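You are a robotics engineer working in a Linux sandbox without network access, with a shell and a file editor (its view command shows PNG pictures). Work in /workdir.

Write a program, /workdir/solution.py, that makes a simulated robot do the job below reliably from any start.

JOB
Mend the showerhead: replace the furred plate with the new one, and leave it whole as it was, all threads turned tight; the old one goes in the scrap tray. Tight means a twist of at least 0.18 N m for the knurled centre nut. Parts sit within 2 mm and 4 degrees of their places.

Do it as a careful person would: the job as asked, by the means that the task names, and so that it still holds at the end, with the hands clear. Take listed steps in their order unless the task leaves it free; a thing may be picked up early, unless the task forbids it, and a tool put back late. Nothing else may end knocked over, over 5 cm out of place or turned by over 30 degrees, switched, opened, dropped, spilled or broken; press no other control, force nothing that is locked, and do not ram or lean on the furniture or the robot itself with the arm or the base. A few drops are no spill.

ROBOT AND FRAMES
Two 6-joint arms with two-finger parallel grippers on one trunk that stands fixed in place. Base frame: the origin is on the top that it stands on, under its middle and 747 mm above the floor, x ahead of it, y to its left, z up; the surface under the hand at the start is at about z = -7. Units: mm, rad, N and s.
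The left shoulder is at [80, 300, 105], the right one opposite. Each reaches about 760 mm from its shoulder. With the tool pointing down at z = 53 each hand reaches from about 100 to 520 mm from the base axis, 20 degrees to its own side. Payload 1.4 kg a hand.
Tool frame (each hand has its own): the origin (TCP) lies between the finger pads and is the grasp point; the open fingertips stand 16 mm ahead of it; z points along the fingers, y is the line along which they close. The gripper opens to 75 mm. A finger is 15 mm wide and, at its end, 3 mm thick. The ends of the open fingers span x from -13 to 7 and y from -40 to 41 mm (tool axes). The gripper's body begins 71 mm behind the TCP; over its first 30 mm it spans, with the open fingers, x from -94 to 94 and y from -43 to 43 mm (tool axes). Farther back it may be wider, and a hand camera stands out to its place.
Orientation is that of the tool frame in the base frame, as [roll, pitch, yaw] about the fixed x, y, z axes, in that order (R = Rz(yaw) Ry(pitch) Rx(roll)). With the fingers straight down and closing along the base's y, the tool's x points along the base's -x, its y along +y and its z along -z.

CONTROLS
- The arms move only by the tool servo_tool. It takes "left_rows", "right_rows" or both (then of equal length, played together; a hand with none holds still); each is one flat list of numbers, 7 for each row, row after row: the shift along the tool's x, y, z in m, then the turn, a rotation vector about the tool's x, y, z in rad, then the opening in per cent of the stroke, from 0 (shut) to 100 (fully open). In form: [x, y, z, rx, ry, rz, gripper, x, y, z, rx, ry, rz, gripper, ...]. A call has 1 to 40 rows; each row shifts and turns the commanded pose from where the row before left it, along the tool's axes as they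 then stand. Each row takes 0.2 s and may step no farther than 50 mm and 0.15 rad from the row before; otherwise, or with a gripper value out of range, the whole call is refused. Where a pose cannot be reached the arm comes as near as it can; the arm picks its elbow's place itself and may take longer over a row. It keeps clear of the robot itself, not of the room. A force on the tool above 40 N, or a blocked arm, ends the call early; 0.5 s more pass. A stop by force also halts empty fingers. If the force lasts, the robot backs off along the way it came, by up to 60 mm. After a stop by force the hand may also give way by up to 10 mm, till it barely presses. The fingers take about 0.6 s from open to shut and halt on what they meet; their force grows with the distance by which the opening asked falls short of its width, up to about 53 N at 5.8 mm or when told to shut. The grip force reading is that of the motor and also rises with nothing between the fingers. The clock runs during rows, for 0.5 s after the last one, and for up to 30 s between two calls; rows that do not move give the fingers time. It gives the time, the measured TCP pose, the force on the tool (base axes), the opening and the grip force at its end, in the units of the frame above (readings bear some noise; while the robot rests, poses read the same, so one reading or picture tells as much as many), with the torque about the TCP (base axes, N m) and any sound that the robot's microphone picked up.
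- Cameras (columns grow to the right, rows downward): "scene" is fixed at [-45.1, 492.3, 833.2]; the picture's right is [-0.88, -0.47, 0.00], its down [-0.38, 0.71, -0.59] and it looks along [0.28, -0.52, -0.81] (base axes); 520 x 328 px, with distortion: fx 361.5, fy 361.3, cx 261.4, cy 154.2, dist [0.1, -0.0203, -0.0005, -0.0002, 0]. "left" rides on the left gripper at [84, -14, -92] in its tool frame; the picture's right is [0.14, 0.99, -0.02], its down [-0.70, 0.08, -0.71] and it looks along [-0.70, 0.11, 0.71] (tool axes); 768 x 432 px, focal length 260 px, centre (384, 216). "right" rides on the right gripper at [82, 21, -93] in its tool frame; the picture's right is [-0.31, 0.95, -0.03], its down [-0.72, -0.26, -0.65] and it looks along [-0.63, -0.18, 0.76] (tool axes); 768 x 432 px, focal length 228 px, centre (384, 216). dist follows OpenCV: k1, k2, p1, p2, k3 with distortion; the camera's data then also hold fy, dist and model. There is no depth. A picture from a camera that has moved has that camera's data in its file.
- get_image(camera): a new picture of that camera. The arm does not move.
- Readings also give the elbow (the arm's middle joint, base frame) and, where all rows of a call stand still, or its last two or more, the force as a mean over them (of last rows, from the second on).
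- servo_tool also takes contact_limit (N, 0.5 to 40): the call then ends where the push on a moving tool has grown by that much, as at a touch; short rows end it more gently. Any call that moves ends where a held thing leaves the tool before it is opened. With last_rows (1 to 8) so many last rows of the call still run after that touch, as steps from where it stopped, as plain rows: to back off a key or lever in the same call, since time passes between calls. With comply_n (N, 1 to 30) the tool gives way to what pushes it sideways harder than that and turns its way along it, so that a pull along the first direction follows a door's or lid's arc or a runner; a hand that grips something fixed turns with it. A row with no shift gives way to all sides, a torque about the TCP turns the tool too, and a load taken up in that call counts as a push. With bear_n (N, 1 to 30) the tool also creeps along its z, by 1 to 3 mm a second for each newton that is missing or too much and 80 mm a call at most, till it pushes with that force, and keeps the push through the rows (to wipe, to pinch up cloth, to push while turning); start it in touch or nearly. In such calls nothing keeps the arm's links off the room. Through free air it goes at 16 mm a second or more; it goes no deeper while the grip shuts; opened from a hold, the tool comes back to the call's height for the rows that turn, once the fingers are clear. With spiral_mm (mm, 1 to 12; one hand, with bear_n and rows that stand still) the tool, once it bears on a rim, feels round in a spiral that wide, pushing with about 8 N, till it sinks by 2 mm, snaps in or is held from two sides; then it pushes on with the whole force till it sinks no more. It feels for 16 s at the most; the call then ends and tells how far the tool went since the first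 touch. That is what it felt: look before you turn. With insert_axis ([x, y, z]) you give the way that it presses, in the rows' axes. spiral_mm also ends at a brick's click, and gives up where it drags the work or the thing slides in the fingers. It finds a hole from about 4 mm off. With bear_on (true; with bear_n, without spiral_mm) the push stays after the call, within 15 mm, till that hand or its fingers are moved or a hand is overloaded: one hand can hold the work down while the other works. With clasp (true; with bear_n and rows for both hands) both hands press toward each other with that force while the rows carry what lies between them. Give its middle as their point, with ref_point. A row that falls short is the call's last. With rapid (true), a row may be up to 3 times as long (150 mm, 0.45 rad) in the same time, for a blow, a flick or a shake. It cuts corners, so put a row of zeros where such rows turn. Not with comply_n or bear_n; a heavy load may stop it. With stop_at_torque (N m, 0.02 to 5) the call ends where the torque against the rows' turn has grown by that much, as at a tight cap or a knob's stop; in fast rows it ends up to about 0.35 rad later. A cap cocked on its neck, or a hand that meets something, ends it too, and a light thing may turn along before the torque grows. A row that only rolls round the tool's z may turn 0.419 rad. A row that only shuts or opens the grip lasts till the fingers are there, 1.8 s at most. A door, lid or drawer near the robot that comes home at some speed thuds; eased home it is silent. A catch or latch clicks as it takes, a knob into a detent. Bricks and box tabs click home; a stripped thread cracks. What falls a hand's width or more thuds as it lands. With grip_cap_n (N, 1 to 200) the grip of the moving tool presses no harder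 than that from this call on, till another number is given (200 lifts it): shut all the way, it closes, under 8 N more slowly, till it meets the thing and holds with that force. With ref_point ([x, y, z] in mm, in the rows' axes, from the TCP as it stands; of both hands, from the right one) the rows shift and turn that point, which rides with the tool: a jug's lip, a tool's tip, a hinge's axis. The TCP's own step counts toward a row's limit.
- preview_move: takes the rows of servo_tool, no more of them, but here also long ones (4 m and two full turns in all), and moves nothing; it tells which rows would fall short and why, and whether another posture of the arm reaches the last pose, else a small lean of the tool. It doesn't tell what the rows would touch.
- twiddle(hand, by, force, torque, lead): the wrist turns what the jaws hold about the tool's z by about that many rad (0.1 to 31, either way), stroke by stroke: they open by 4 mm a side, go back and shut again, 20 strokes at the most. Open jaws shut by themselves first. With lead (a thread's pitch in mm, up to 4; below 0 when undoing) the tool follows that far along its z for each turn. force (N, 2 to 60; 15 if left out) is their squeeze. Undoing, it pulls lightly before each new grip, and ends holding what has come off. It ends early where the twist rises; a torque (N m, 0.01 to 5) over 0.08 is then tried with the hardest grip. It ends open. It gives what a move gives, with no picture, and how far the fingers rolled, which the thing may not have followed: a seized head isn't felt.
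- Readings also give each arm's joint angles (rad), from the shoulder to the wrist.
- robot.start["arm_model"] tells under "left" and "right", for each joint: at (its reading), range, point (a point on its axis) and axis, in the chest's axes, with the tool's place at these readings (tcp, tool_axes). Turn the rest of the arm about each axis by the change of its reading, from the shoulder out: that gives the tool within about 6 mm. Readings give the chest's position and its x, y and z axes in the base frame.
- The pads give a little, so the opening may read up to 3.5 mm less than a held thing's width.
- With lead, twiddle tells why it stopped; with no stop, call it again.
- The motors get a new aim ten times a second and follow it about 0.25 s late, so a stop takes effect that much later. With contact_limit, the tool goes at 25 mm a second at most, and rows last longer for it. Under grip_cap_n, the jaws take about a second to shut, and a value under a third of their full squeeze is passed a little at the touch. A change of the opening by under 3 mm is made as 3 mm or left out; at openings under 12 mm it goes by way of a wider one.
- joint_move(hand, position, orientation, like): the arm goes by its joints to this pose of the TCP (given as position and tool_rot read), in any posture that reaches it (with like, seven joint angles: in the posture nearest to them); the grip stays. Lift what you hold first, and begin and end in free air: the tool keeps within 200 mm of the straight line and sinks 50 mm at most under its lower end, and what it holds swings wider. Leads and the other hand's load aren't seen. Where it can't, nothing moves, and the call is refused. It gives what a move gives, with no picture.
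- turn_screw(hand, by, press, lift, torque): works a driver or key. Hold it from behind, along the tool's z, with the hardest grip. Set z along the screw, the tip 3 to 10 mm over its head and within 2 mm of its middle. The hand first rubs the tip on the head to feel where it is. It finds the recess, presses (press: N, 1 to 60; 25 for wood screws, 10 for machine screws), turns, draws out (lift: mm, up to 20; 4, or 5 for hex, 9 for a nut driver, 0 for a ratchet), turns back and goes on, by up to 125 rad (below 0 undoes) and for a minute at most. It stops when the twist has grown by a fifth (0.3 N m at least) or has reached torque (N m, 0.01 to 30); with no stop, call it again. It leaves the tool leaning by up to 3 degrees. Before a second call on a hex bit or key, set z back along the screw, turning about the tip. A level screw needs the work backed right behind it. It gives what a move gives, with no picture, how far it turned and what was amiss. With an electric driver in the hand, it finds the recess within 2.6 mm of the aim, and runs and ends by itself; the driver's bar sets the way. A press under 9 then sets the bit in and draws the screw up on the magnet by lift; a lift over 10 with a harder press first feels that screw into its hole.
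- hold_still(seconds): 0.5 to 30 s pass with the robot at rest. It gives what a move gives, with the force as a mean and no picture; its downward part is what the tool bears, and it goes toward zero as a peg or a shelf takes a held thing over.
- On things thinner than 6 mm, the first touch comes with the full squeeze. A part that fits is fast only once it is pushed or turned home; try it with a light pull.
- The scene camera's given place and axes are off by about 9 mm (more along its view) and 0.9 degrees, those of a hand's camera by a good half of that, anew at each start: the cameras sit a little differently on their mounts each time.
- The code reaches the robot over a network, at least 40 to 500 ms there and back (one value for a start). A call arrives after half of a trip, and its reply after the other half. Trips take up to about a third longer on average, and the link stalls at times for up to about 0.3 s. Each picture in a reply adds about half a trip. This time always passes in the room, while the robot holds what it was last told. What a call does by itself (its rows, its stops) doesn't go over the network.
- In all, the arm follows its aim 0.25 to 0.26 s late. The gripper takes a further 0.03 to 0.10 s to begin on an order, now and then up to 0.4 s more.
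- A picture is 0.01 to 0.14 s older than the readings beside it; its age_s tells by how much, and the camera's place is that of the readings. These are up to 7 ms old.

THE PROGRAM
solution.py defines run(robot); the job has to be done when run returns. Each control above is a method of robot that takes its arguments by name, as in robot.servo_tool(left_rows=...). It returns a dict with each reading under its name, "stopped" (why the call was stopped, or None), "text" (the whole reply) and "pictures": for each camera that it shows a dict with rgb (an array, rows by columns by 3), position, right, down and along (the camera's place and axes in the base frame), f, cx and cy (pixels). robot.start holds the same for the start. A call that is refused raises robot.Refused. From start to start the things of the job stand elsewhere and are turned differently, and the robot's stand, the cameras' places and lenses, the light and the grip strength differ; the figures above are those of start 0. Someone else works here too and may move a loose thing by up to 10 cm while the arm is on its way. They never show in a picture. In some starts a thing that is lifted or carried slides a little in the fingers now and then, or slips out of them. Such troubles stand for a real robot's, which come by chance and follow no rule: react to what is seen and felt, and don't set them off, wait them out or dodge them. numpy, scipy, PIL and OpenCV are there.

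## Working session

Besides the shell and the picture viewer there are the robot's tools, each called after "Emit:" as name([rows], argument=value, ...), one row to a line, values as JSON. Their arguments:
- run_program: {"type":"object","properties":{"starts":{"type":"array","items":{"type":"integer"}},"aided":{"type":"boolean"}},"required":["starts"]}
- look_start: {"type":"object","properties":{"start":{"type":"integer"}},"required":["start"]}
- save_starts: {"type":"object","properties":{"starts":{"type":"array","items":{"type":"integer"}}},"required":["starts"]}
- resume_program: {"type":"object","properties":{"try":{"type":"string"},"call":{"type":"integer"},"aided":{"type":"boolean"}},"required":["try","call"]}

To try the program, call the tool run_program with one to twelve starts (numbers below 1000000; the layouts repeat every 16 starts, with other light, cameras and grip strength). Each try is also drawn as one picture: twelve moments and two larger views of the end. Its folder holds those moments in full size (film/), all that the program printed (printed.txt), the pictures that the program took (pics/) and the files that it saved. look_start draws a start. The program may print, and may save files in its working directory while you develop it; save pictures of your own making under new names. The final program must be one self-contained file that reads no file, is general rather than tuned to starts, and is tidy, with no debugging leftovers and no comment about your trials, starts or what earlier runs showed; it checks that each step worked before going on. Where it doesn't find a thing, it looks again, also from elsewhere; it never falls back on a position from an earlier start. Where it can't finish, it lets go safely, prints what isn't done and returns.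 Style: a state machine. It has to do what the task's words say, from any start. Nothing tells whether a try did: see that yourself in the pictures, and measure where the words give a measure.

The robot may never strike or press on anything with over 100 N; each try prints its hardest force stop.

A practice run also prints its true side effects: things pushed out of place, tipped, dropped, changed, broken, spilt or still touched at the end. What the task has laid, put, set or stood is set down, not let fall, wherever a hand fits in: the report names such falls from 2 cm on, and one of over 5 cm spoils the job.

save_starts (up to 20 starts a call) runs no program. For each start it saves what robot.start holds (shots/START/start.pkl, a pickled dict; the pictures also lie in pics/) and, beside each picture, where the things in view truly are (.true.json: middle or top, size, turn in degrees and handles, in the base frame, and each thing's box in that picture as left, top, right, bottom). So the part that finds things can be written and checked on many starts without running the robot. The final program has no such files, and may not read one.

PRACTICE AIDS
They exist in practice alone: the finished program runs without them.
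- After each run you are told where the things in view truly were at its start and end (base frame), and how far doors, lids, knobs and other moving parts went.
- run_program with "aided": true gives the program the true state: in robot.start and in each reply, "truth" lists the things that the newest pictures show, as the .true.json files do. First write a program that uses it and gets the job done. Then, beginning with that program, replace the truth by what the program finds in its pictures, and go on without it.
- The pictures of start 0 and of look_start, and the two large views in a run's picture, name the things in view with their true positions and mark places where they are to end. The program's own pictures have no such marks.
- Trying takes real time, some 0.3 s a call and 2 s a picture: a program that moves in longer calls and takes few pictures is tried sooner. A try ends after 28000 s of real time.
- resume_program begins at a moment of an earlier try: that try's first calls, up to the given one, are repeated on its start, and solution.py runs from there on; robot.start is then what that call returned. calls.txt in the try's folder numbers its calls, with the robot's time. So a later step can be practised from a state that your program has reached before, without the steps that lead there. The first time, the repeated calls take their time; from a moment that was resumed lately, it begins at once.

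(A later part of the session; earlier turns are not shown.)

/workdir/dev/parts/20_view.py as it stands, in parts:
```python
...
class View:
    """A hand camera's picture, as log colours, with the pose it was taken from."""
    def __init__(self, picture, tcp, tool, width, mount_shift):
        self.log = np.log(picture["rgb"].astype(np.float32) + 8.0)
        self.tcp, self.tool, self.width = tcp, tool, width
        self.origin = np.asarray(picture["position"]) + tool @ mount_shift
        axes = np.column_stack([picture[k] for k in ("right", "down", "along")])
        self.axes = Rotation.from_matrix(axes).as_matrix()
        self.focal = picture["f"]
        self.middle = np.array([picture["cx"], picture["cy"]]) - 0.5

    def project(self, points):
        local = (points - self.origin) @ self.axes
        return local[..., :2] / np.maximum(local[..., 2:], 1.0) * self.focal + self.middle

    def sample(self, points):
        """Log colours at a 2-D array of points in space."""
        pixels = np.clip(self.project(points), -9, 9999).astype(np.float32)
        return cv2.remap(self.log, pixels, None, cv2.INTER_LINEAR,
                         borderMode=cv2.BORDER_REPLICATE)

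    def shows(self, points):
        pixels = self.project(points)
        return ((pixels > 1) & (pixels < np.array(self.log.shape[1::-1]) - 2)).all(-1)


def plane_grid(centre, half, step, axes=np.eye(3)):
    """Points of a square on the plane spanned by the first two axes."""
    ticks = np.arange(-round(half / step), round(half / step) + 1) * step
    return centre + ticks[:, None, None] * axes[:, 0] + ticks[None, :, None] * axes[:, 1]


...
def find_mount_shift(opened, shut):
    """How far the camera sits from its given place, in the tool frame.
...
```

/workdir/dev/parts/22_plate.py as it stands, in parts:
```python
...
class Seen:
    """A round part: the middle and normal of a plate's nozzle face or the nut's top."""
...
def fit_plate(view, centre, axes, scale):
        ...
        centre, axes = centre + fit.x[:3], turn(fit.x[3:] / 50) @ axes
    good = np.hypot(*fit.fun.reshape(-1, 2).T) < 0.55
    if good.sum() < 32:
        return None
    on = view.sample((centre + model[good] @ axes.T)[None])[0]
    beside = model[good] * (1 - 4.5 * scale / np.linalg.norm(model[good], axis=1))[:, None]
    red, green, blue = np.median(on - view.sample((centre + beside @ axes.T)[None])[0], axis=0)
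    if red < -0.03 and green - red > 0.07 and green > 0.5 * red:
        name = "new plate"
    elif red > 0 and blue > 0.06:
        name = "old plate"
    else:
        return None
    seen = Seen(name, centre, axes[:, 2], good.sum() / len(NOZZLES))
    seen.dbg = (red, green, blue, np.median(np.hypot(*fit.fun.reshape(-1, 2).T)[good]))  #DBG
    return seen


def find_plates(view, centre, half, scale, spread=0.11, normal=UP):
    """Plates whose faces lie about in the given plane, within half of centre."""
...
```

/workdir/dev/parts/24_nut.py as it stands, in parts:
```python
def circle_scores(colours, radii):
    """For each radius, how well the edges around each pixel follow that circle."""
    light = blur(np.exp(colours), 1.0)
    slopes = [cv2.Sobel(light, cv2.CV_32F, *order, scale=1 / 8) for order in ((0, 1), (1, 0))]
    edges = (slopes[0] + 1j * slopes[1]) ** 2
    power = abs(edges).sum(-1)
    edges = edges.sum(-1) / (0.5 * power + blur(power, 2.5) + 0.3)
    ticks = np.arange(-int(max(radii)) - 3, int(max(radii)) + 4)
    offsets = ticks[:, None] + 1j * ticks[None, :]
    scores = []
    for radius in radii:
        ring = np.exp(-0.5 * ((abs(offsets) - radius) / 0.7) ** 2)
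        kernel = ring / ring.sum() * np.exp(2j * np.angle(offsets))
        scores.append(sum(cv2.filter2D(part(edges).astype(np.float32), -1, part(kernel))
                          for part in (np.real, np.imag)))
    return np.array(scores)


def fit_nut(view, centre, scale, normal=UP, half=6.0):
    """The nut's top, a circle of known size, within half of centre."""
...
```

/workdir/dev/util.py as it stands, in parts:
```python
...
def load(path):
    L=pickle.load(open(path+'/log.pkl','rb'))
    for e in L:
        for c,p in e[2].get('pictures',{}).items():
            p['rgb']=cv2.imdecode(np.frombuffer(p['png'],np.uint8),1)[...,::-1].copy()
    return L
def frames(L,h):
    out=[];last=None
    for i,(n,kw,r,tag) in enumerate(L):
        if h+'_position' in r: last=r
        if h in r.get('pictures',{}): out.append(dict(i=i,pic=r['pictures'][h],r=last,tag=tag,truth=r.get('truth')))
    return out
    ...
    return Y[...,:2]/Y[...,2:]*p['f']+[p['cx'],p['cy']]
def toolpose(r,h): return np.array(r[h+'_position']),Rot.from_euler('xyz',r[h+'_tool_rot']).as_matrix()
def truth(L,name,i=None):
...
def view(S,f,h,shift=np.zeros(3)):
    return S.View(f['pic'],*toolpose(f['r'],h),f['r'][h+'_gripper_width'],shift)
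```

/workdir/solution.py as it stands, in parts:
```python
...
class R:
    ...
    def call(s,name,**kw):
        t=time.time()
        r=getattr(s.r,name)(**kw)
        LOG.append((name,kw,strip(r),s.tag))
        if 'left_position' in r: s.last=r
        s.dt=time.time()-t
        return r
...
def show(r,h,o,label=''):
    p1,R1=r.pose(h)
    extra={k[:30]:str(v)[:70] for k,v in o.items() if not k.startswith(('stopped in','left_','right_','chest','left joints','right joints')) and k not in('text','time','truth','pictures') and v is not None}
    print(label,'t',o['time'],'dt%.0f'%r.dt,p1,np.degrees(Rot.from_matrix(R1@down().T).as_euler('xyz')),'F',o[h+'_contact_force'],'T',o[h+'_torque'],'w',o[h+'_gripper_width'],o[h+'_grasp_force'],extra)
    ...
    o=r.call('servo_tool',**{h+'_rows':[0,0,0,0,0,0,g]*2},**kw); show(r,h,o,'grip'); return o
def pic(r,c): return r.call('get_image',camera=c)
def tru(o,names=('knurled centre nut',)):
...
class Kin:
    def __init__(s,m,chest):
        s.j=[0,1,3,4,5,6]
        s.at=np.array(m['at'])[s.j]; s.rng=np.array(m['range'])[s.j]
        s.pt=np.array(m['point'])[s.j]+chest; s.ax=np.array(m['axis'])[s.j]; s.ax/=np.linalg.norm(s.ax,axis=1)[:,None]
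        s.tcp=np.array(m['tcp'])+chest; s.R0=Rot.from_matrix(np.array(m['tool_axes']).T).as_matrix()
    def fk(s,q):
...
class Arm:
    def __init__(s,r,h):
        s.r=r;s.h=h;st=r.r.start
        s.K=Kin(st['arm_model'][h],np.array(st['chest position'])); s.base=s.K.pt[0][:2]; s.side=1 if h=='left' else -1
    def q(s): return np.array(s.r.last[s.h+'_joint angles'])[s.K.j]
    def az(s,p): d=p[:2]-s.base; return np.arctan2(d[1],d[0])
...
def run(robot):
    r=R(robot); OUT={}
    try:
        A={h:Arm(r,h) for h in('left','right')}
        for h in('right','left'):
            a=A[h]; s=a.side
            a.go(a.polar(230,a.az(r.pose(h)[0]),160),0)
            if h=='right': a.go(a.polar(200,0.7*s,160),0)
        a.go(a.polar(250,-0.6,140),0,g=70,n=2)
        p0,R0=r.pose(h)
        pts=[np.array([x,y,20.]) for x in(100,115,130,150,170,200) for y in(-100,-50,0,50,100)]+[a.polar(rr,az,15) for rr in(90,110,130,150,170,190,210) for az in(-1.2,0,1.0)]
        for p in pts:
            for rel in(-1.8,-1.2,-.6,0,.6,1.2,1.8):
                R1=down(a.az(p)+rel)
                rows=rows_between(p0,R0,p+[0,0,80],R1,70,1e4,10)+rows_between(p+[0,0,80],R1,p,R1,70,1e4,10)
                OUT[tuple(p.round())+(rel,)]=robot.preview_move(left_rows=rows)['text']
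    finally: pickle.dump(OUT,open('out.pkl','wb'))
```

```bash
cd /workdir; sed -i 's/^NUT_TOP_RADIUS.*/NUT_TOP_RADIUS = 14.6/' dev/parts/10_head.py; sed -i 's/np.exp(colours)/np.exp(0.5 * colours)/; s/+ 0.3)/+ 0.002)/' dev/parts/24_nut.py
ls runs/011_start1 runs/011_start1/pics | head -24 | tr '\n' ' '; ls runs/011_start1/pics | wc -l; df -h /workdir | tail -1; du -sh runs; python - <<'E'
import sys; sys.path.insert(0,'dev')
from util import *
L=load('runs/011_start1'); print(sum(len(e[2].get('pictures',{})) for e in L))
im=cv2.imread(sorted(__import__('glob').glob('runs/011_start1/pics/*.png'))[-1])[...,::-1]; print(abs(im.astype(int)-frames(L,'left')[-1]['pic']['rgb']).max())
seen=set()
for r in('007','009','010'):
  for n,kw,o,t in load(f'runs/{r}_start0'):
    ex={k:v for k,v in o.items() if not k.startswith(('left_','right_','chest')) and k not in('text','time','truth','pictures') and v is not None}
    key=str(list(ex))[:40]+str(o.get('stopped'))[:20]
    if ex and key not in seen: seen.add(key); print({k:v for k,v in kw.items() if 'rows' not in k},str(ex)[:420])
L=load('runs/011_start9'); last=None
for i,e in enumerate(L):
    for t in e[2].get('truth') or []:
        if t['name']=='new plate' and t.get('centre')!=last: last=t.get('centre'); print(i,e[0],e[2].get('time'),last,e[3])
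E
```

```text
runs/011_start1: calls.txt film film.png log.pkl pics printed.txt solution.py  runs/011_start1/pics: 000_left.json 000_left.png 000_right.json 000_right.png 000_scene.json 000_scene.png 003_right.json 003_right.png 006_right.json 006_right.png 009_right.json 009_right.png 011_right.json 011_right.png 70
/dev/vda        252G  2.0G   80G   3% /
468M	runs
35
0
{} {'taken': '', 'arm_model': {'left': {'at': [0.00977, 0.44017, 0.00017, 1.32959, 1.3905, 1.56556, 0.00855], 'range': [[-2.58309, 3.01942], [-1.53589, 2.05949], [0.0, 0.0], [0.03491, 3.05433], [-1.53589, 1.53589], [0.03491, 3.10669], [-2.05949, 2.05949]], 'point': [[60.0, 300.0, -40.9], [80.0, 299.8, 0.0], [80.0, 299.8, 0.0], [192.5, 298.7, 238.9], [444.5, 296.2, 249.2], [482.6, 295.8, 174.5], [442.5, 296.1, 139.9]], '
{} {"left joints allow a turn about the tool's z of": [3.491, -0.698]}
{'camera': 'left'} {'taken': ''}
{'contact_limit': 4} {'stopped': "stopped in row 9 (left hand): the force on the tool changed by as much as was asked; the commanded pose now lies on the row's line, as far along as the tool got", "left joints allow a turn about the tool's z of": [1.571, -2.618], 'stopped in row 9 (left hand)': "the force on the tool changed by as much as was asked; the commanded pose now lies on the row's line, as far along as the tool got"}
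{'contact_limit': 4} {'stopped': "stopped in row 7 (left hand): the force on the tool changed by as much as was asked; the commanded pose now lies on the row's line, as far along as the tool got", "left joints allow a turn about the tool's z of": [1.92, -2.269], 'stopped in row 7 (left hand)': "the force on the tool changed by as much as was asked; the commanded pose now lies on the row's line, as far along as the tool got"}
{} {'left hand out of reach, approached as far as the arm can': "row 2 (row 2: the arm would meet the robot's body; short by 15.0 mm and 0.0 rad)", "left joints allow a turn about the tool's z of": [1.92, -2.094]}
{} {'left hand would fall short': "row 5, 6 (row 5: the arm would meet the robot's body; short by 11.0 mm and 0.0 rad; no clear posture reaches the last pose from here; it does with the tool turned by [-0.192, 0.192, 0.0] rad about the base axes)"}
{} {'every row is in reach': ''}
{'contact_limit': 5} {'stopped': "stopped in row 14 (left hand): the force on the tool changed by as much as was asked; the commanded pose now lies on the row's line, as far along as the tool got", "left joints allow a turn about the tool's z of": [2.094, -2.094], 'stopped in row 14 (left hand)': "the force on the tool changed by as much as was asked; the commanded pose now lies on the row's line, as far along as the tool got"}
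{'contact_limit': 4} {'stopped': "stopped in row 5 (left hand): the force on the tool changed by as much as was asked; the commanded pose now lies on the row's line, as far along as the tool got", "left joints allow a turn about the tool's z of": [2.094, -2.094], 'stopped in row 5 (left hand)': "the force on the tool changed by as much as was asked; the commanded pose now lies on the row's line, as far along as the tool got"}
{'stop_at_torque': 0.15} {'stopped': 'stopped in row 11 (left hand): the torque grew by the amount asked; the commanded pose is now the measured one', "left joints allow a turn about the tool's z of": [1.745, -2.618], 'stopped in row 11 (left hand)': 'the torque grew by the amount asked; the commanded pose is now the measured one'}
0 start 0.0 [165.0, -6.0, 2.0] 
22 servo_tool 33.2 [161.0, -13.0, 2.0] 
23 servo_tool 34.1 [138.0, -58.0, 2.0] 
```

```bash
cd /workdir/dev/parts
cat > 10_head.py <<'E'
"""Replace the furred plate of a showerhead with the new one.

The arms' readings are some millimetres and degrees off, so every grasp and
every fit is aimed with the hand's own camera from close by.  A pose found
that way is "apparent": it is valid for that arm in about that posture.
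Lengths are in mm, angles in rad, forces in N and torques in N m.
"""
from collections import Counter
from dataclasses import dataclass
from enum import Enum

import cv2
import numpy as np
from scipy import fft
from scipy.optimize import least_squares
from scipy.spatial.transform import Rotation

UP = np.array([0.0, 0.0, 1.0])
NUT, OLD, NEW = "nut", "furred plate", "new plate"

# The parts at scale 1; heights count from a plate's nozzle face.
PLATE_RADIUS = 45.0
PLATE_THICKNESS = 6.0
NOZZLE_RINGS = ((21.0, 12), (30.0, 24), (39.0, 36))   # radius, count
HUB_WIDTH = 27.0
NUT_WIDTH = 33.0
NUT_HEIGHT = 16.0
NUT_TOP_RADIUS = 14.6
NUT_SEATED = 30.0          # the top of a nut that is run down
STUD_TOP = 24.0
HEAD_HEIGHT = 60.0         # of the face over the table, roughly
PITCH = 1.25
TRAY_RIM = 25.0
TRAY_SIZES = range(130, 176, 6)

# The hand, in its tool frame.
STROKE = 75.0
TIP_CORNER = np.array([7.2, 1.2, 16.0])   # of a shut finger, as the camera sees it

# How the work is done.  A "heading" is the hand's yaw against its arm's plane.
CARRY_HEIGHT = 140.0
REACH = 455.0              # from an arm's base, at table height
SWING = 1.4                # a stroke on the nut runs between -SWING and SWING
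GRASP_OPENING = 56.0
GRIP_FORCE = 45.0
TIGHT_TORQUE = 0.4         # well over the 0.18 asked for, as friction blurs the reading


class Trouble(Exception):
    """A step did not work out."""


def turn(rotvec):
    return Rotation.from_rotvec(rotvec).as_matrix()


def rotvec_of(matrix):
    return Rotation.from_matrix(matrix).as_rotvec()


def norm(vector):
    return float(np.linalg.norm(vector))


def apart(a, b):
    """Distance as seen from above."""
    return np.linalg.norm(a[..., :2] - b[..., :2], axis=-1)


def angle_between(a, b):
    return float(np.arctan2(norm(np.cross(a, b)), a @ b))


def swing(a, b):
    """The shortest rotation that takes unit vector a to unit vector b."""
    axis = np.cross(a, b)
    return turn(axis / max(norm(axis), 1e-9) * angle_between(a, b))


def blur(image, sigma):
    return cv2.GaussianBlur(image.astype(np.float32), (0, 0), sigma)


E
python - <<'E'
s=open('20_view.py').read()
s=s.replace('''        self.middle = np.array([picture["cx"], picture["cy"]]) - 0.5
''','''        self.middle = np.array([picture["cx"], picture["cy"]]) - 0.5
        fingers = np.array([[[10, side * (width / 2 + y), z] for y in (6, 9, 12) for side in (-1, 1)]
                            for z in (-30, -35, -40, -45)])
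        self.grey = np.median(self.sample(tcp + fingers @ tool.T), axis=(0, 1))
''')
s=s.replace('''- 2)).all(-1)
''','''- 2)).all(-1)

    def on_mat(self, points):
        """Where the green mat shows.  The grey fingers give the white balance."""
        green = np.array([-0.65, 1.0, -0.35])
        mat = max(np.percentile((self.log[::4, ::4] - self.grey) @ green, 80), 0.08)
        return (blur((self.sample(points) - self.grey) @ green, 1.0) > 0.45 * mat) & self.shows(points)
''')
open('20_view.py','w').write(s)
s=open('22_plate.py').read()
s=s.replace('"new plate"','NEW').replace('"old plate"','OLD')
open('22_plate.py','w').write(s)
s=open('24_nut.py').read().replace('"nut"','NUT')
s+='''def find_nut(view, centre, half, scale):
    """The nut standing on the mat, with its top about level with centre."""
    step = 2.0
    grid = plane_grid(centre, half + 30, step)
    mat = view.on_mat(grid).astype(np.float32)
    radii = apart(plane_grid(np.zeros(3), 34, step), np.zeros(3)) / scale
    disc, ring = radii < 11, (radii > 21) & (radii < 30)
    score = cv2.filter2D(mat, -1, ring / ring.sum() - disc / disc.sum())
    peaks = (score > 0.55) & (score == cv2.dilate(score, np.ones((15, 15))))
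    fits = [fit_nut(view, spot, scale) for spot in grid[peaks][np.argsort(-score[peaks])[:4]]]
    return max(filter(None, fits), key=lambda nut: nut.quality, default=None)


'''
open('24_nut.py','w').write(s)
E
cat > 26_tray.py <<'E'
@dataclass
class Tray:
    """The square, red scrap tray; its centre is level with the rim."""
    centre: np.ndarray
    size: float
    yaw: float
    quality: float

    def room_around(self, point):
        """How far inside the rim a point lies."""
        return self.size / 2 - abs((point - self.centre) @ turn(UP * self.yaw))[:2].max()


def find_tray(view, centre, half, sizes=TRAY_SIZES):
    """The square that covers the red and spares the mat; part of it may be hidden."""
    step = 3.0 if half < 200 else 6.0
    grid = plane_grid(centre, half + 120, step)
    colours = view.sample(grid) - view.grey
    red = (blur(colours[..., 0] - colours[..., 1], 0.7) > 0.45) & view.shows(grid)
    inside = (red - 2.0 * view.on_mat(grid) - 0.1 * ~red).astype(np.float32)
    prior = -1e-4 * apart(grid, centre) - (apart(grid, centre) > half)
    best = None
    for size in sizes:
        for yaw in np.radians(np.arange(0, 90, 5)):
            across = abs(plane_grid(np.zeros(3), 150, step) @ turn(UP * yaw)).max(-1)
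            square = np.clip((size / 2 - across) / step + 0.5, 0, 1)
            border = (across < size / 2 + 20) - square
            score = cv2.filter2D(inside, -1, square) - cv2.filter2D(np.float32(red), -1, border)
            score = score / square.sum() + prior
            cell = np.unravel_index(score.argmax(), score.shape)
            if score[cell] > (best.quality if best else 0.15):
                best = Tray(grid[cell], size, yaw, score[cell])
    return best


E
cat > 30_arm.py <<'E'
# --------------------------------------------------------------------- motion

class Chain:
    """The kinematics of an arm's six moving joints."""
    WRIST = 3   # the joint whose end bounds the reach of a hand that points down

    def __init__(self, model, chest):
        self.moving = [k for k, (low, high) in enumerate(model["range"]) if high > low]
        self.at, self.range, self.points, self.axes = (
            np.array(model[key])[self.moving] for key in ("at", "range", "point", "axis"))
        self.points += chest
        self.tcp = np.array(model["tcp"]) + chest
        self.tool = Rotation.from_matrix(np.transpose(model["tool_axes"])).as_matrix()

    def forward(self, angles):
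        """The TCP, the tool's axes and the Jacobian."""
        frame, shift, axes, points = np.eye(3), np.zeros(3), [], []
        joints = turn(self.axes * (angles - self.at)[:, None])
        for joint, axis, point in zip(joints, self.axes, self.points):
            axes.append(frame @ axis)
            points.append(frame @ point + shift)
            frame, shift = frame @ joint, shift + frame @ (point - joint @ point)
        tcp = frame @ self.tcp + shift
        return tcp, frame @ self.tool, np.hstack([np.cross(axes, tcp - points), axes]).T

    def inverse(self, tcp, tool, angles):
        """Joint angles near the given ones that come closest to the pose."""
        weights = np.repeat([1.0, 200.0], 3)
        for _ in range(40):
            at, frame, jacobian = self.forward(angles)
            miss = weights * np.r_[tcp - at, rotvec_of(tool @ frame.T)]
            if norm(miss) < 0.05:
                break
            jacobian *= weights[:, None]
            change = np.linalg.solve(jacobian.T @ jacobian + np.eye(6), jacobian.T @ miss)
            angles = angles + change * min(1.0, 0.4 / abs(change).max())
        return angles


class Link:
    """The robot with its newest readings."""

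    def __init__(self, robot):
        self.robot, self.readings = robot, robot.start

    def call(self, control, **arguments):
        try:
            reply = getattr(self.robot, control)(**arguments)
        except self.robot.Refused as refusal:
            raise Trouble(f"{control} was refused: {refusal}") from refusal
        if "left_position" in reply:
            self.readings = reply
        return reply


def rows_through(poses, step, angle_step):
    """Servo rows (mm and rad, in the tool's axes) that lead from pose to pose."""
    rows = []
    for (start, frame), (end, last) in zip(poses, poses[1:]):
        rotation = rotvec_of(frame.T @ last)
        count = int(max(norm(end - start) / step, norm(rotation) / angle_step)) + 1
        for k in range(count):
            rows.append(np.r_[(end - start) @ frame @ turn(rotation * k / count), rotation] / count)
    return rows


class Arm:
    """One arm.  Its tool's axes are "levelled": freed of the tilt in the readings."""

    def __init__(self, link, name):
        self.link, self.name = link, name
        start = link.robot.start
        self.chain = Chain(start["arm_model"][name], np.array(start["chest position"]))
        self.base = self.chain.points[0] * [1, 1, 0]
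        self.side = np.sign(self.base[1])
        self.mount_shift = np.zeros(3)
        self.tilt_fix = np.zeros(3)   # a rotation vector in the axes of the arm's plane
        self.opening = STROKE
        self.load = None              # the held part as a Seen in the tool frame

    # Readings and geometry

    def read(self, key):
        return np.array(self.link.readings[f"{self.name}_{key}"], float)

    @property
    def tcp(self):
        return self.read("position")

    @property
    def tool(self):
        return self.levelling(self.tcp) @ Rotation.from_euler("xyz", self.read("tool_rot")).as_matrix()

    @property
    def width(self):
        return float(self.read("gripper_width"))

    @property
    def twist(self):
        """The torque against a tightening turn."""
        return float(-self.read("torque") @ self.tool[:, 2])

    def azimuth(self, point):
        return np.arctan2(point[1] - self.base[1], point[0] - self.base[0])

    def polar(self, radius, azimuth, height):
        return self.base + [radius * np.cos(azimuth), radius * np.sin(azimuth), height]

    def levelling(self, point):
        return turn(turn(UP * self.azimuth(point)) @ self.tilt_fix)

    def level_on(self, plate):
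        """Take a plate that lies flat, as just seen, for the true horizontal."""
        self.tilt_fix += rotvec_of(swing(plate.normal, UP)) @ turn(UP * self.azimuth(self.tcp))

    def pointing_down(self, point, heading, normal=UP):
        return swing(UP, normal) @ turn(UP * (self.azimuth(point) + heading)) @ np.diag([-1.0, 1, -1])

    def heading(self, tcp, tool):
        ahead = -(swing(-tool[:, 2], UP) @ tool[:, 0]) @ turn(UP * self.azimuth(tcp))
        return np.arctan2(ahead[1], ahead[0])

    def leaned(self, tcp, tool):
        """The tool, leaned outward as far as the wrist's range demands."""
        axis = turn(UP * self.azimuth(tcp)) @ [0, -1, 0]
        angles = self.read("joint angles")[self.chain.moving]
        limit = self.chain.range[Chain.WRIST, 1] - 0.03
        for _ in range(6):
            angles = self.chain.inverse(tcp, tool, angles)
            as_read = self.chain.inverse(tcp, self.levelling(tcp).T @ tool, angles)
            excess = max(angles[Chain.WRIST], as_read[Chain.WRIST]) - limit
            if excess < 0.005:
                break
            tool = turn(axis * 0.65 * min(excess, 0.3)) @ tool
        return tool

    def rows_to(self, poses, step=40.0, angle_step=0.145):
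        poses = [(self.tcp, self.tool)] + [(tcp, self.leaned(tcp, tool)) for tcp, tool in poses]
        return rows_through([(tcp, self.levelling(tcp).T @ tool) for tcp, tool in poses], step, angle_step)

    def packed(self, rows):
        opening = 100 * self.opening / STROKE
        return {f"{self.name}_rows": [float(x) for row in rows
                                      for x in (*row[:3] / 1000, *row[3:], opening)]}

    def clear_heading(self, tcp):
        """A heading in which the hand comes straight down on tcp, clear of the robot."""
        headings = self.side * np.array([0, -0.6, 0.6, -1.2, 1.2, -1.7, 1.7])
        for margin, height in ((14, 40), (4, 5)):
            for heading in headings:
                tool = self.pointing_down(tcp, heading)
                if angle_between(self.leaned(tcp + UP * height, tool)[:, 2], -UP) > 0.02:
                    continue
                around = margin * np.array([[1, 0, -0.5], [0, 1, -0.5], [-1, 0, -0.5], [0, -1, -0.5]])
                poses = [(tcp + shift, tool) for shift in (UP * 100, *around)]
                reply = self.link.call("preview_move", **self.packed(self.rows_to(poses, 2000, 4)))
                if "every row is in reach" in reply["text"]:
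                    return heading
        return None

    # Plain moves

    def drive(self, rows, **options):
        """Run rows.  True if they ended at the touch or torque that the options ask for."""
        for first in range(0, len(rows), 40):
            reply = self.link.call("servo_tool", **self.packed(rows[first:first + 40]), **options)
            if self.load and self.width < 0.6 * HUB_WIDTH:
                lost, self.load = self.load.name, None
                raise Trouble(f"the {lost} slipped out of the fingers")
            if reply["stopped"]:
                if options.keys() & {"contact_limit", "stop_at_torque", "spiral_mm"}:
                    return True
                raise Trouble(f"the {self.name} arm was {reply['stopped']}")
        return False

    def settle(self, tcp, tool, tolerance=0.8, tries=6):
        """Close in on a pose in free air; each try takes up more of the joints' friction."""
        for _ in range(tries):
            self.drive(self.rows_to([(tcp, tool)], step=20))
            if apart(self.tcp, tcp) < tolerance and abs(self.tcp[2] - tcp[2]) < 1.5 * tolerance:
                break

    def travel(self, tcp, tool, height=CARRY_HEIGHT):
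        """Rise to a height, go across, and come straight down on the pose."""
        start = np.r_[self.tcp[:2], max(self.tcp[2], height)]
        end = np.r_[tcp[:2], max(tcp[2], height)]
        first, last = self.heading(self.tcp, self.tool), self.heading(tcp, tool)
        nearest = min(apart(start, self.base), apart(end, self.base), 200)
        poses = []
        for share in np.linspace(0, 1, int(max(norm(end - start) / 30, abs(last - first) / 0.12)) + 2):
            point = start + share * (end - start)
            point = self.polar(max(apart(point, self.base), nearest), self.azimuth(point), point[2])
            normal = -(1 - share) * self.tool[:, 2] - share * tool[:, 2]
            poses.append((point, self.pointing_down(point, first + share * (last - first), normal)))
        self.drive(self.rows_to([poses[0], *poses, poses[-1], (tcp, tool)]))

    def hover(self, point, heading=0.0, height=CARRY_HEIGHT):
        point = np.r_[point[:2], height]
        self.travel(point, self.pointing_down(point, heading))

    def park(self):
        self.hover(self.polar(200, 0.7 * self.side, 0), height=160)

    def touch(self, tcp, force=4.0):
        """Go toward tcp till something is met, twice in the same place.  False if nothing is."""
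        tool, before = self.tool, None
        for _ in range(6):
            if not self.drive(self.rows_to([(tcp, tool)], step=3), contact_limit=force):
                return False
            if before is not None and norm(self.tcp - before) < 1.0:
                break
            before = self.tcp
        return True

    def open(self, width=GRASP_OPENING):
        self.opening, self.load = width, None
        self.drive([np.zeros(6)])

    def shut(self, force=GRIP_FORCE):
        self.opening = 0.0
        self.drive([np.zeros(6)] * 2, grip_cap_n=force)

    def look(self):
        picture = dict(self.link.call("get_image", camera=self.name)["pictures"][self.name])
        fix = self.levelling(self.tcp)
        picture.update({key: fix @ picture[key] for key in ("right", "down", "along")},
                       position=self.tcp + fix @ (picture["position"] - self.tcp))
        note("view", arm=self.name, tilt=self.tilt_fix.copy(), shift=self.mount_shift)  #DBG
        return View(picture, self.tcp, self.tool, self.width, self.mount_shift)

    def calibrate(self):
        """Find the camera's place against the fingertips, over a bare part of the mat."""
        for radius, azimuth, heading in ((190, 0.6, 0), (190, 0.3, 0), (190, 0, 0), (280, 0.2, -1.4),
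                                         (190, -0.4, 0), (190, 0.9, -0.6), (300, -0.3, 1.4)):
            self.hover(self.polar(radius, azimuth * self.side, 0), heading * self.side, 125)
            self.open(STROKE)
            opened = self.look()
            self.shut(20)
            shift = find_mount_shift(opened, self.look())
            note("mount", arm=self.name, shift=shift)  #DBG
            if shift is not None:
                self.mount_shift = self.mount_shift + shift
                return
        raise Trouble(f"the {self.name} camera does not show its fingertips")


E
cat > 40_bench.py <<'E'
# ---------------------------------------------------------- finding and placing

class Bench:
    """What is known of the things on the table, and how to find, take and lay them."""
    # Where a hand looks around from: radius, outward azimuth, height, outward heading.
    OUTLOOKS = ((200, 0.6, 170, 0), (200, -0.2, 180, 0), (200, -0.9, 180, 0), (330, -0.7, 170, -1.2),
                (300, 0.3, 170, -1.4), (330, -0.3, 170, 1.2))

    def __init__(self, arms):
        self.arms = arms
        self.scale = 1.0       # of the showerhead's parts
        self.nut_scale = 1.0   # of the nut's top, as the camera's blur renders it
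        self.table = 0.0
        self.places = {}       # where each part was last seen
        self.head = None       # the middle of the plate's face in the showerhead
        self.tray = None
        self.cells = plane_grid(np.array([250.0, 0, 0]), 700, 5.0)[80:210]
        self.bare = np.zeros(self.cells.shape[:2], bool)

    def nearest_arm(self, point):
        return min(self.arms, key=lambda arm: apart(point, arm.base))

    def make_way_for(self, arm):
        for other in self.arms:
            if other is not arm and other.azimuth(other.tcp) * other.side < 0.4:
                other.park()

    def look_around(self, arm):
        """Views that together show the arm's side of the table."""
        self.make_way_for(arm)
        for radius, azimuth, height, heading in self.OUTLOOKS:
            arm.hover(arm.polar(radius, azimuth * arm.side, 0), heading * arm.side, height)
            if arm.opening:
                arm.shut(20)
            yield arm.look()

    def survey(self, arm):
        """Note roughly where the plates and the tray are."""
        best = Counter()
        for view in self.look_around(arm):
            below = np.r_[view.tcp[:2], self.table]
            for name, height in ((NEW, PLATE_THICKNESS), (OLD, HEAD_HEIGHT)):
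                for plate in find_plates(view, below + UP * height, 300, self.scale, spread=0.14):
                    if plate.name == name and plate.quality > best[name]:
                        self.places[name], best[name] = plate.centre, plate.quality
            tray = find_tray(view, below + UP * TRAY_RIM, 250)
            note("tray", tray=tray)  #DBG
            if tray and tray.quality > (self.tray.quality if self.tray else 0.5):
                self.tray = tray

    def map_bare_mat(self, arm):
        cells = self.cells + UP * self.table
        self.bare[:] = False
        for view in self.look_around(arm):
            self.bare |= view.on_mat(cells) & (apart(cells, view.origin) < 330)

    def bare_spot(self, arm, radius, near, reached_by):
        """A place for a part of this radius, with room to spare, and the heading for it."""
        room = 5.0 * cv2.distanceTransform(np.uint8(self.bare), cv2.DIST_L2, 5) - radius
        for name, place in self.places.items():
            if name != arm.load.name:
                room = np.minimum(room, apart(self.cells, place) - PLATE_RADIUS - radius)
        fit = (room > 5) & (apart(self.cells, self.head) > 110) & (self.cells[..., 0] > 100)
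        for taker in reached_by:
            distance = apart(self.cells, taker.base)
            fit &= (distance > 180) & (distance < REACH - 30)
        merit = np.minimum(room, 60) - 0.1 * apart(self.cells, near)
        for _ in range(12):
            if not fit.any():
                break
            spot = self.cells[fit][merit[fit].argmax()] + UP * self.table
            heading = arm.clear_heading(spot + UP * 18)
            note("spot", spot=spot, room=room[fit][merit[fit].argmax()], heading=heading)  #DBG
            if heading is not None:
                return spot, heading
            fit &= apart(self.cells, spot) > 12
        raise Trouble("there is no room on the mat")

    def see(self, view, name, near, half):
        """The part within half of near, or None."""
        if name == NUT:
            seen = find_nut(view, near, half, self.nut_scale) or fit_nut(view, near, self.nut_scale)
        else:
            plates = find_plates(view, near, half, self.scale)
            seen = next((plate for plate in plates if plate.name == name), None)
        note("see", name=name, seen=seen, near=near)  #DBG
        if seen:
            self.places[name] = seen.centre
        return seen

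    def search(self, name):
        """Look over the whole table for a part that is not where it was."""
        first = self.nearest_arm(self.places[name])
        for arm in sorted(self.arms, key=lambda arm: arm is not first):
            for view in self.look_around(arm):
                if self.see(view, name, np.r_[view.tcp[:2], self.table + self.stature(name)], 260):
                    return
        raise Trouble(f"the {name} is nowhere to be seen")

    def stature(self, name):
        """How high the face by which a part is known lies over its foot."""
        return self.scale * (NUT_HEIGHT if name == NUT else PLATE_THICKNESS)

    def grasp_height(self, name):
        """How high the TCP is held over that face."""
        return TIP_CORNER[2] + (2.0 - self.stature(NUT) if name == NUT else 2.5)

    def grip(self, arm, name, force=GRIP_FORCE):
        arm.shut(force)
        note("grip", name=name, width=arm.width, force=force)  #DBG
        if abs(arm.width - self.scale * (NUT_WIDTH if name == NUT else HUB_WIDTH)) > 3.5:
            arm.open()
            raise Trouble(f"the fingers did not close on the {name}")

    def see_load(self, arm, view=None):
        """Measure how the held part sits in the fingers."""
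        view = view or arm.look()
        name, centre = arm.load.name, arm.tcp + arm.tool @ arm.load.centre
        normal = arm.tool @ arm.load.normal
        if name == NUT:
            seen = fit_nut(view, centre, self.nut_scale, normal, half=10)
        else:
            seen = next(iter(find_plates(view, centre, 20, self.scale, normal=normal)), None)
        if not seen:
            raise Trouble(f"the {name} does not show in the fingers")
        arm.load = Seen(name, (seen.centre - arm.tcp) @ arm.tool, seen.normal @ arm.tool)
        note("load", load=arm.load, q=seen.quality)  #DBG
        return seen

    def take(self, arm, name, heading=None):
        """Come down on a part in stages, looking at each, and grip it."""
        self.make_way_for(arm)
        aim = Seen(name, self.places[name], UP)
        height = self.grasp_height(name)
        if heading is None:
            heading = arm.clear_heading(aim.centre + UP * height)
        if heading is None:
            raise Trouble(f"the {arm.name} hand cannot come down on the {name}")
        arm.travel(aim.centre + UP * (height + 55), arm.pointing_down(aim.centre, heading))
        arm.open()
        for above, allowed in ((24, 40), (0, 8), (0, 5)):
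            seen = self.see(arm.look(), name, aim.centre, 140)
            if not seen:
                self.search(name)
            if not seen or apart(seen.centre, aim.centre) > allowed:
                raise Trouble(f"the {name} is not where it was")
            aim = seen
            if name != NUT and not arm.tilt_fix.any():
                arm.level_on(aim)
                aim = self.see(arm.look(), name, aim.centre, 30) or aim
            arm.settle(aim.centre + aim.normal * (height + above),
                       arm.pointing_down(aim.centre, heading, aim.normal))
        self.grip(arm, name)
        arm.load = Seen(name, UP * height, -UP)
        return self.see_load(arm)

    def pose_for_load(self, arm, centre, heading, normal=UP):
        """The hand's pose that brings the held part to this one."""
        tool = arm.pointing_down(centre, heading, normal) @ swing(arm.load.normal, -UP)
        return centre - tool @ arm.load.centre, tool

    def lay(self, arm, floor, heading, clearance=20.0):
        """Lower the held part onto floor by touch, let go and rise."""
        name = arm.load.name
        centre = floor + UP * self.stature(name)
        arm.travel(*self.pose_for_load(arm, centre + UP * clearance, heading))
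        self.see_load(arm)
        tcp, tool = self.pose_for_load(arm, centre, heading)
        arm.settle(tcp + UP * clearance, tool, tolerance=2.0)
        touched = arm.touch(tcp - UP * 25)
        note("lay", name=name, touched=touched, err=arm.tcp - tcp)  #DBG
        if not touched or arm.tcp[2] > tcp[2] + 12:
            self.bare &= apart(self.cells, floor) > 20
            raise Trouble(f"the {name} found no rest where it was to be laid")
        self.places[name] = arm.tcp + arm.tool @ arm.load.centre
        arm.open()
        arm.settle(arm.tcp + UP * 45, tool, tries=1)

    def look_at_tray(self, arm):
        """Hover over the tray till it shows where it was expected."""
        self.make_way_for(arm)
        for heading in (0, 0, 1.2, -1.2, 0):
            tool = arm.pointing_down(self.tray.centre, heading)
            arm.hover(self.tray.centre + tool[:, 0] * 45, heading)
            sizes = [self.tray.size] if arm.load else TRAY_SIZES
            expected = np.r_[self.tray.centre[:2], self.table + TRAY_RIM]
            view = arm.look()
            tray = find_tray(view, expected, 150, sizes)
            note("tray", tray=tray)  #DBG
            if tray:
                self.tray = tray
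                if apart(tray.centre, expected) < 20:
                    return view
        raise Trouble("the tray is not where it was")


E
cat > 50_job.py <<'E'
# -------------------------------------------------------------------- the job

class State(Enum):
    """The steps in their order, each with what it has to achieve."""
    PREPARE = "calibrating the hand cameras"
    SURVEY = "finding the parts"
    MEASURE = "measuring the showerhead"
    UNSCREW = "unscrewing the nut"
    LAY_NUT = "laying the nut aside"
    TAKE_OLD = "taking the furred plate"
    SCRAP_OLD = "laying the furred plate in the tray"
    TAKE_NEW = "taking the new plate"
    FIT_NEW = "seating the new plate"
    TAKE_NUT = "taking the nut"
    START_NUT = "starting the nut on its thread"
    TIGHTEN = "tightening the nut"
    CHECK = "checking the finished work"
    DONE = "done"


class Job:
    """The state machine: each state has a method of its name that returns the next."""
    ATTEMPTS = 6

    def __init__(self, robot):
        link = Link(robot)
        self.arms = [Arm(link, "left"), Arm(link, "right")]
        self.bench = Bench(self.arms)
        self.fitter = None       # the arm that works at the showerhead
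        self.seat_terms = None   # the plate's apparent pose in the head, over the heading
        self.nut_height = None   # of the nut's top over the plate's face

    def run(self):
        state, failures = State.PREPARE, Counter()
        while state is not State.DONE:
            note("state", state=state.name)  #DBG
            try:
                state = getattr(self, state.name.lower())()
            except Trouble as trouble:
                failures[state] += 1
                print(f"Trouble while {state.value}: {trouble}.")
                note("trouble", text=str(trouble))  #DBG
                if failures[state] == self.ATTEMPTS:
                    self.give_up(state)
                    return
        print("The showerhead is mended.")

    def give_up(self, state):
        states = list(State)
        print("Not done:", "; ".join(step.value for step in states[states.index(state):-1]))
        for arm in self.arms:
            try:
                if arm.load:
                    arm.touch(np.r_[arm.tcp[:2], self.bench.table])
                arm.open()
                arm.park()
            except Trouble as trouble:
                print(f"The {arm.name} arm could not be parked: {trouble}.")

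    # Helpers at the showerhead

    def seat(self, heading):
        """The middle and normal of the seated plate's face, as they appear at this heading."""
        pose = np.array([1, np.cos(heading), np.sin(heading)]) @ self.seat_terms
        return pose[:3], pose[3:] / norm(pose[3:])

    def over_seat(self, heading, height):
        centre, normal = self.seat(heading)
        return centre + normal * height, self.fitter.pointing_down(centre, heading, normal)

    def see_seat(self, view, heading):
        """The plate that lies in the showerhead, or None."""
        centre, normal = self.seat(heading)
        plates = find_plates(view, centre, 25, self.bench.scale, normal=normal)
        note("seat", d=[(p.name, p.centre - centre, angle_between(p.normal, normal)) for p in plates])  #DBG
        return next((plate for plate in plates if norm(plate.centre - centre) < 6), None)

    def see_nut_height(self, view, plate):
        """How high the nut's top stands on the plate's axis, and the size that it shows."""
        scale = self.bench.scale
        guess = plate.centre + plate.normal * (NUT_SEATED + 4) * scale
        nut = fit_nut(view, guess, scale, plate.normal, half=8)
        if not nut:
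            raise Trouble("the nut does not show on its stud")
        lines = np.column_stack([plate.normal, view.origin - nut.centre])
        height, ratio = np.linalg.lstsq(lines, view.origin - plate.centre, rcond=None)[0]
        note("nutheight", height=height / scale, ratio=ratio, q=nut.quality)  #DBG
        return height, scale * ratio

    def gauge_nut(self, heading):
        """Update the nut's height from a picture."""
        view = self.fitter.look()
        plate = self.see_seat(view, heading)
        if not plate:
            raise Trouble("no plate shows in the showerhead")
        self.nut_height = self.see_nut_height(view, plate)[0]

    def nut_pose(self, heading):
        return self.over_seat(heading, self.nut_height + self.bench.grasp_height(NUT))

    def roll(self, start, end, lead=0.0, speed=0.145, **options):
        """Turn the hand about the stud from one heading to another, rising by lead a turn."""
        height = self.nut_height + self.bench.grasp_height(NUT)
        headings = np.linspace(start, end, int(abs(end - start) / speed) + 2)
        poses = [self.over_seat(at, height + lead * (at - start) / (2 * np.pi)) for at in headings]
        offset = self.fitter.tcp - poses[0][0]
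        fix = self.fitter.tool @ self.fitter.leaned(*poses[0]).T
        poses = [(tcp + offset, fix @ tool) for tcp, tool in poses[1:]]
        return self.fitter.drive(self.fitter.rows_to(poses, angle_step=0.149), **options)

    def grip_nut_at(self, heading, force):
        """Bring the open fingers round the nut on its stud and shut them."""
        arm = self.fitter
        tcp, tool = self.nut_pose(heading)
        arm.open()
        if norm(arm.tcp - tcp) < 20:
            self.roll(arm.heading(arm.tcp, arm.tool), heading)
        else:
            arm.travel(tcp + UP * 26, tool)
            arm.settle(tcp + UP * 22, tool, tolerance=1.5)
        arm.settle(tcp, tool)
        self.bench.grip(arm, NUT, force)

    def nut_comes_off(self):
        """Pull lightly on the gripped nut."""
        arm = self.fitter
        start = arm.tcp
        arm.drive([np.r_[0, 0, -2.5, 0, 0, 0]] * 8, contact_limit=6)
        note("pull", rise=arm.tcp - start, force=arm.read("contact_force"))  #DBG
        return arm.tcp[2] - start[2] > 5

    # The states

    def prepare(self):
        for arm in self.arms:
            arm.hover(arm.polar(230, arm.azimuth(arm.tcp), 0), height=160)
            arm.park()
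        for arm in self.arms:
            self.bench.make_way_for(arm)
            arm.calibrate()
        return State.SURVEY

    def survey(self):
        bench = self.bench
        for arm in self.arms:
            bench.survey(arm)
        if len(bench.places) < 2 or not bench.tray:
            raise Trouble("the plates and the tray were not all seen")
        bench.head = bench.places[OLD]
        self.fitter = bench.nearest_arm(bench.head)
        bench.look_at_tray(bench.nearest_arm(bench.tray.centre))
        return State.MEASURE

    def measure(self):
        """Level the arm on the head; views from three sides give its size and place."""
        arm, bench = self.fitter, self.bench
        bench.make_way_for(arm)
        views, plates, headings = [], [], np.array([0, -SWING, 0, SWING])
        for heading, height in zip(headings, (90, 65, 65, 65)):
            place = bench.places[OLD]
            pose = place + UP * height, arm.pointing_down(place, heading)
            arm.travel(*pose, height=pose[0][2])
            arm.open(STROKE)
            views.append(arm.look())
            plates.append(bench.see(views[-1], OLD, place, 60))
            if not plates[-1]:
                raise Trouble("the furred plate does not show from above")
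            if len(plates) == 1:
                arm.level_on(plates[0])
        views, plates, headings = views[1:], plates[1:], headings[1:]
        eyes = np.array([view.origin for view in views])
        rays = np.array([plate.centre for plate in plates]) - eyes
        spread = rays - rays.mean(0)
        ratio = -np.sum(spread * eyes) / np.sum(spread ** 2)
        bench.scale *= ratio
        for plate, centre in zip(plates, eyes + ratio * rays):
            plate.centre = centre
        terms = np.column_stack([np.ones(3), np.cos(headings), np.sin(headings)])
        self.seat_terms = np.linalg.solve(terms, [np.r_[p.centre, p.normal] for p in plates])
        self.nut_height, bench.nut_scale = np.median(list(map(self.see_nut_height, views, plates)), axis=0)
        bench.head = bench.places[OLD] = self.seat(SWING)[0]
        bench.table = bench.head[2] - HEAD_HEIGHT * bench.scale
        bench.places[NEW][2] = bench.table + bench.stature(NEW)
        note("measure", scale=bench.scale, table=bench.table, terms=self.seat_terms, nut=self.nut_height)  #DBG
        bench.map_bare_mat(arm)
        return State.UNSCREW

    def unscrew(self):
        arm = self.fitter
        for stroke in range(40):
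            self.grip_nut_at(-SWING, GRIP_FORCE)
            self.roll(-SWING, SWING, PITCH)
            self.nut_height += PITCH * SWING / np.pi
            if self.nut_comes_off():
                arm.load = Seen(NUT, UP * self.bench.grasp_height(NUT), -UP)
                return State.LAY_NUT
            if stroke % 4 == 3:
                self.gauge_nut(SWING)
        raise Trouble("the nut does not come off")

    def lay_nut(self):
        arm, bench = self.fitter, self.bench
        if arm.load:
            bench.lay(arm, *bench.bare_spot(arm, NUT_WIDTH / 2, arm.polar(300, 0, 0), [arm]))
        return State.TAKE_OLD

    def pass_over(self, arm):
        """Lay the held plate where the other arm can take it."""
        bench = self.bench
        near = np.array([200.0, 0, 0])
        bench.lay(arm, *bench.bare_spot(arm, PLATE_RADIUS * bench.scale, near, self.arms))

    def arm_for(self, name, wanted):
        """The wanted arm if it reaches the part, else the nearest."""
        place = self.bench.places[name]
        return wanted if apart(place, wanted.base) < REACH else self.bench.nearest_arm(place)

    def take_old(self):
        bench = self.bench
        if norm(bench.places[OLD] - bench.head) < 15:
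            arm = self.fitter
            plate = bench.take(arm, OLD, SWING)
            note("taught", d=plate.centre - self.seat(SWING)[0])  #DBG
            clear = arm.tcp + plate.normal * (STUD_TOP + 20) * bench.scale
            arm.drive(arm.rows_to([(clear, arm.tool)], step=4))
        else:
            bench.take(self.arm_for(OLD, bench.nearest_arm(bench.tray.centre)), OLD)
        return State.SCRAP_OLD

    def holder(self):
        return next((arm for arm in self.arms if arm.load), None)

    def scrap_old(self):
        arm, bench = self.holder(), self.bench
        if not arm:
            return State.TAKE_OLD
        if apart(bench.tray.centre, arm.base) > REACH:
            self.pass_over(arm)
            return State.TAKE_OLD
        bench.look_at_tray(arm)
        floor = np.r_[bench.tray.centre[:2], bench.table + 4]
        bench.lay(arm, floor, arm.clear_heading(floor + UP * 24) or 0.0, TRAY_RIM + 15)
        return State.TAKE_NEW if self.old_is_scrapped(arm) else State.TAKE_OLD

    def old_is_scrapped(self, arm):
        bench = self.bench
        plate = bench.see(bench.look_at_tray(arm), OLD, bench.places[OLD], 140)
        note("scrapped", room=plate and bench.tray.room_around(plate.centre))  #DBG
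        return (plate is not None and angle_between(plate.normal, UP) < 0.12
                and bench.tray.room_around(plate.centre) > 0.7 * PLATE_RADIUS)

    def take_new(self):
        self.bench.take(self.arm_for(NEW, self.fitter), NEW)
        return State.FIT_NEW

    def fit_new(self):
        arm, bench = self.holder(), self.bench
        if arm is not self.fitter:
            if arm:
                self.pass_over(arm)
            return State.TAKE_NEW
        centre, normal = self.seat(SWING)
        entry = (STUD_TOP + PLATE_THICKNESS) * bench.scale
        arm.travel(*bench.pose_for_load(arm, centre + normal * (entry + 20), SWING, normal))
        bench.see_load(arm)
        home, tool = bench.pose_for_load(arm, centre, SWING, normal)
        for gap in (12, 7, 3):
            arm.settle(home + normal * (entry + gap), tool, tolerance=0.5, tries=3)
        note("entry", err=arm.tcp - home - normal * (entry + 3))  #DBG
        arm.touch(home - normal * 15)
        note("in", err=arm.tcp - home)  #DBG
        if (arm.tcp - home) @ normal > 2.5:
            arm.drive([np.zeros(6)] * 10, bear_n=8, spiral_mm=5)
            note("spiral", err=arm.tcp - home)  #DBG
        if (bench.see_load(arm).centre - centre) @ normal > 12:
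            raise Trouble("the plate did not go over the stud")
        bench.places[NEW] = centre
        arm.open(STROKE)
        arm.settle(*self.over_seat(SWING, 60), tries=2)
        plate = self.see_seat(arm.look(), SWING)
        if not plate or abs((plate.centre - centre) @ normal) > 2:
            raise Trouble("the plate does not lie on its seat")
        return State.TAKE_NUT

    def take_nut(self):
        self.bench.take(self.fitter, NUT)
        return State.START_NUT

    def start_nut(self):
        arm, bench = self.fitter, self.bench
        if not arm.load:
            return State.TAKE_NUT
        centre, normal = self.seat(SWING)
        entry = (STUD_TOP + NUT_HEIGHT) * bench.scale
        arm.travel(*bench.pose_for_load(arm, centre + normal * (entry + 20), SWING, normal))
        for gap in (10, 6, 3):
            view = arm.look()
            bench.see_load(arm, view)
            plate = self.see_seat(view, SWING)
            if plate:
                centre, normal = plate.centre, plate.normal
            home, tool = bench.pose_for_load(arm, centre + normal * entry, SWING, normal)
            arm.settle(home + normal * gap, tool, tolerance=0.5, tries=3)
        arm.touch(home - normal * 15)
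        note("on", err=arm.tcp - home)  #DBG
        self.gauge_nut(SWING)
        self.roll(SWING, -SWING, bear_n=4)
        note("started", err=arm.tcp - home)  #DBG
        if self.nut_comes_off():
            raise Trouble("the thread did not catch")
        self.gauge_nut(-SWING)
        arm.open()
        return State.TIGHTEN

    def tighten(self):
        arm = self.fitter
        for stroke in range(40):
            self.grip_nut_at(SWING, 25)
            stopped = self.roll(SWING, -SWING, PITCH, stop_at_torque=0.18)
            heading = arm.heading(arm.tcp, arm.tool)
            self.nut_height -= PITCH * (SWING - heading) / (2 * np.pi)
            note("stroke", stopped=stopped, twist=arm.twist, heading=heading, force=arm.read("contact_force"))  #DBG
            if stopped or stroke % 4 == 3:
                self.gauge_nut(heading)
            if stopped and self.nut_height < (NUT_SEATED + 1) * self.bench.scale and self.pull_tight():
                return State.CHECK
        raise Trouble("the nut does not come tight")

    def pull_tight(self):
        """Turn on in small steps till the twist is there."""
        arm = self.fitter
        self.grip_nut_at(SWING, GRIP_FORCE)
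        for _ in range(25):
            arm.drive([np.r_[0, 0, 0, 0, 0, 0.025]])
            note("tight", twist=arm.twist, heading=arm.heading(arm.tcp, arm.tool))  #DBG
            if arm.twist > TIGHT_TORQUE:
                return True
        return False

    def check(self):
        arm, bench = self.fitter, self.bench
        arm.open(STROKE)
        arm.travel(*self.over_seat(SWING, 65), height=bench.head[2] + 65)
        self.gauge_nut(SWING)
        if not self.old_is_scrapped(bench.nearest_arm(bench.tray.centre)):
            raise Trouble("the furred plate does not lie in the tray")
        for arm in self.arms:
            arm.park()
        return State.DONE


def run(robot):
    Job(robot).run()
E
cat > ../debug_tail.py <<'E'


import pickle, copy, traceback, dataclasses
LOG, NOTES = [], []
def note(kind, **kw):
    NOTES.append((len(LOG) - 1, kind, {k: (dataclasses.asdict(v) if dataclasses.is_dataclass(v) else copy.deepcopy(v)) for k, v in kw.items()}))
def _strip(r):
    return {k: ({c: {a: b for a, b in p.items() if a != 'rgb'} for c, p in v.items()} if k == 'pictures' else v) for k, v in r.items()}
class Spy:
    def __init__(s, robot):
        s.r, s.start, s.Refused = robot, robot.start, robot.Refused
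        LOG.append(('start', {}, _strip(robot.start), ''))
    def __getattr__(s, name):
        def f(**kw):
            o = getattr(s.r, name)(**kw); LOG.append((name, kw, _strip(o), '')); return o
        return f
_run = run
def run(robot):
    try: _run(Spy(robot))
    except Exception: print(traceback.format_exc()[-700:])
    finally: pickle.dump((LOG, NOTES), open('log2.pkl', 'wb'))
E
cat > ../build.sh <<'E'
#!/bin/bash
cd /workdir
if [ "$1" = final ]; then cat dev/parts/*.py | grep -v '#DBG' > solution.py; else cat dev/parts/*.py dev/debug_tail.py > solution.py; fi
python -c "import ast;ast.parse(open('solution.py').read())" && wc -l solution.py
E
chmod +x ../build.sh; ../build.sh
cat >> ../util.py <<'E'

_lib=lib
def lib():
    m=_lib(); m.note=lambda *a,**k:None; return m
def load2(path): return pickle.load(open(path+'/log2.pkl','rb'))
def picfile(path,L,i):
    c=list(L[i][2]['pictures'])[0]; return f'{path}/pics/{i:03d}_{c}.png'
def view2(S,path,L,N,i):
    n=[k for j,t,k in N if j==i and t=='view'][0]; h=n['arm']
    r=[e[2] for e in L[:i+1] if 'left_position' in e[2]][-1]
    p=dict(L[i][2]['pictures'][h]); p['rgb']=cv2.imread(picfile(path,L,i))[...,::-1]
    tcp,R=toolpose(r,h); az=np.arctan2(tcp[1]-(300 if h=='left' else -300),tcp[0]-60)
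    fix=S.turn(S.turn(S.UP*az)@n['tilt'])
    p.update({k:fix@p[k] for k in('right','down','along')},position=tcp+fix@(p['position']-tcp))
    return S.View(p,tcp,fix@R,r[h+'_gripper_width'],n['shift'])
def fmt(v):
    if isinstance(v,dict): return '{'+' '.join(fmt(x) for x in v.values())+'}'
    if isinstance(v,np.ndarray): return '['+' '.join(('%.1f' if abs(v).max()>1.01 else '%.2f')%x for x in v.ravel())+']'
    if isinstance(v,(list,tuple)): return '('+' '.join(map(fmt,v))+')'
    if isinstance(v,(float,np.floating)): return '%.3g'%v
    return str(v)
E
cat > ../show.py <<'E'
from util import *
import sys
# show.py rundir [from to] [kinds,comma | -excluded]
L,N=load2(sys.argv[1]); a,b=(int(sys.argv[2]),int(sys.argv[3])) if len(sys.argv)>3 else (0,1e9)
K=sys.argv[4] if len(sys.argv)>4 else '-'
for i,k,d in N:
    if a<=i<=b and k!='view' and ((k not in K[1:].split(',')) if K[0]=='-' else k in K.split(',')):
        print(i,k,' '.join(f'{x}={fmt(y)}' for x,y in d.items())[:200])
E
```

```text
1182 solution.py
```

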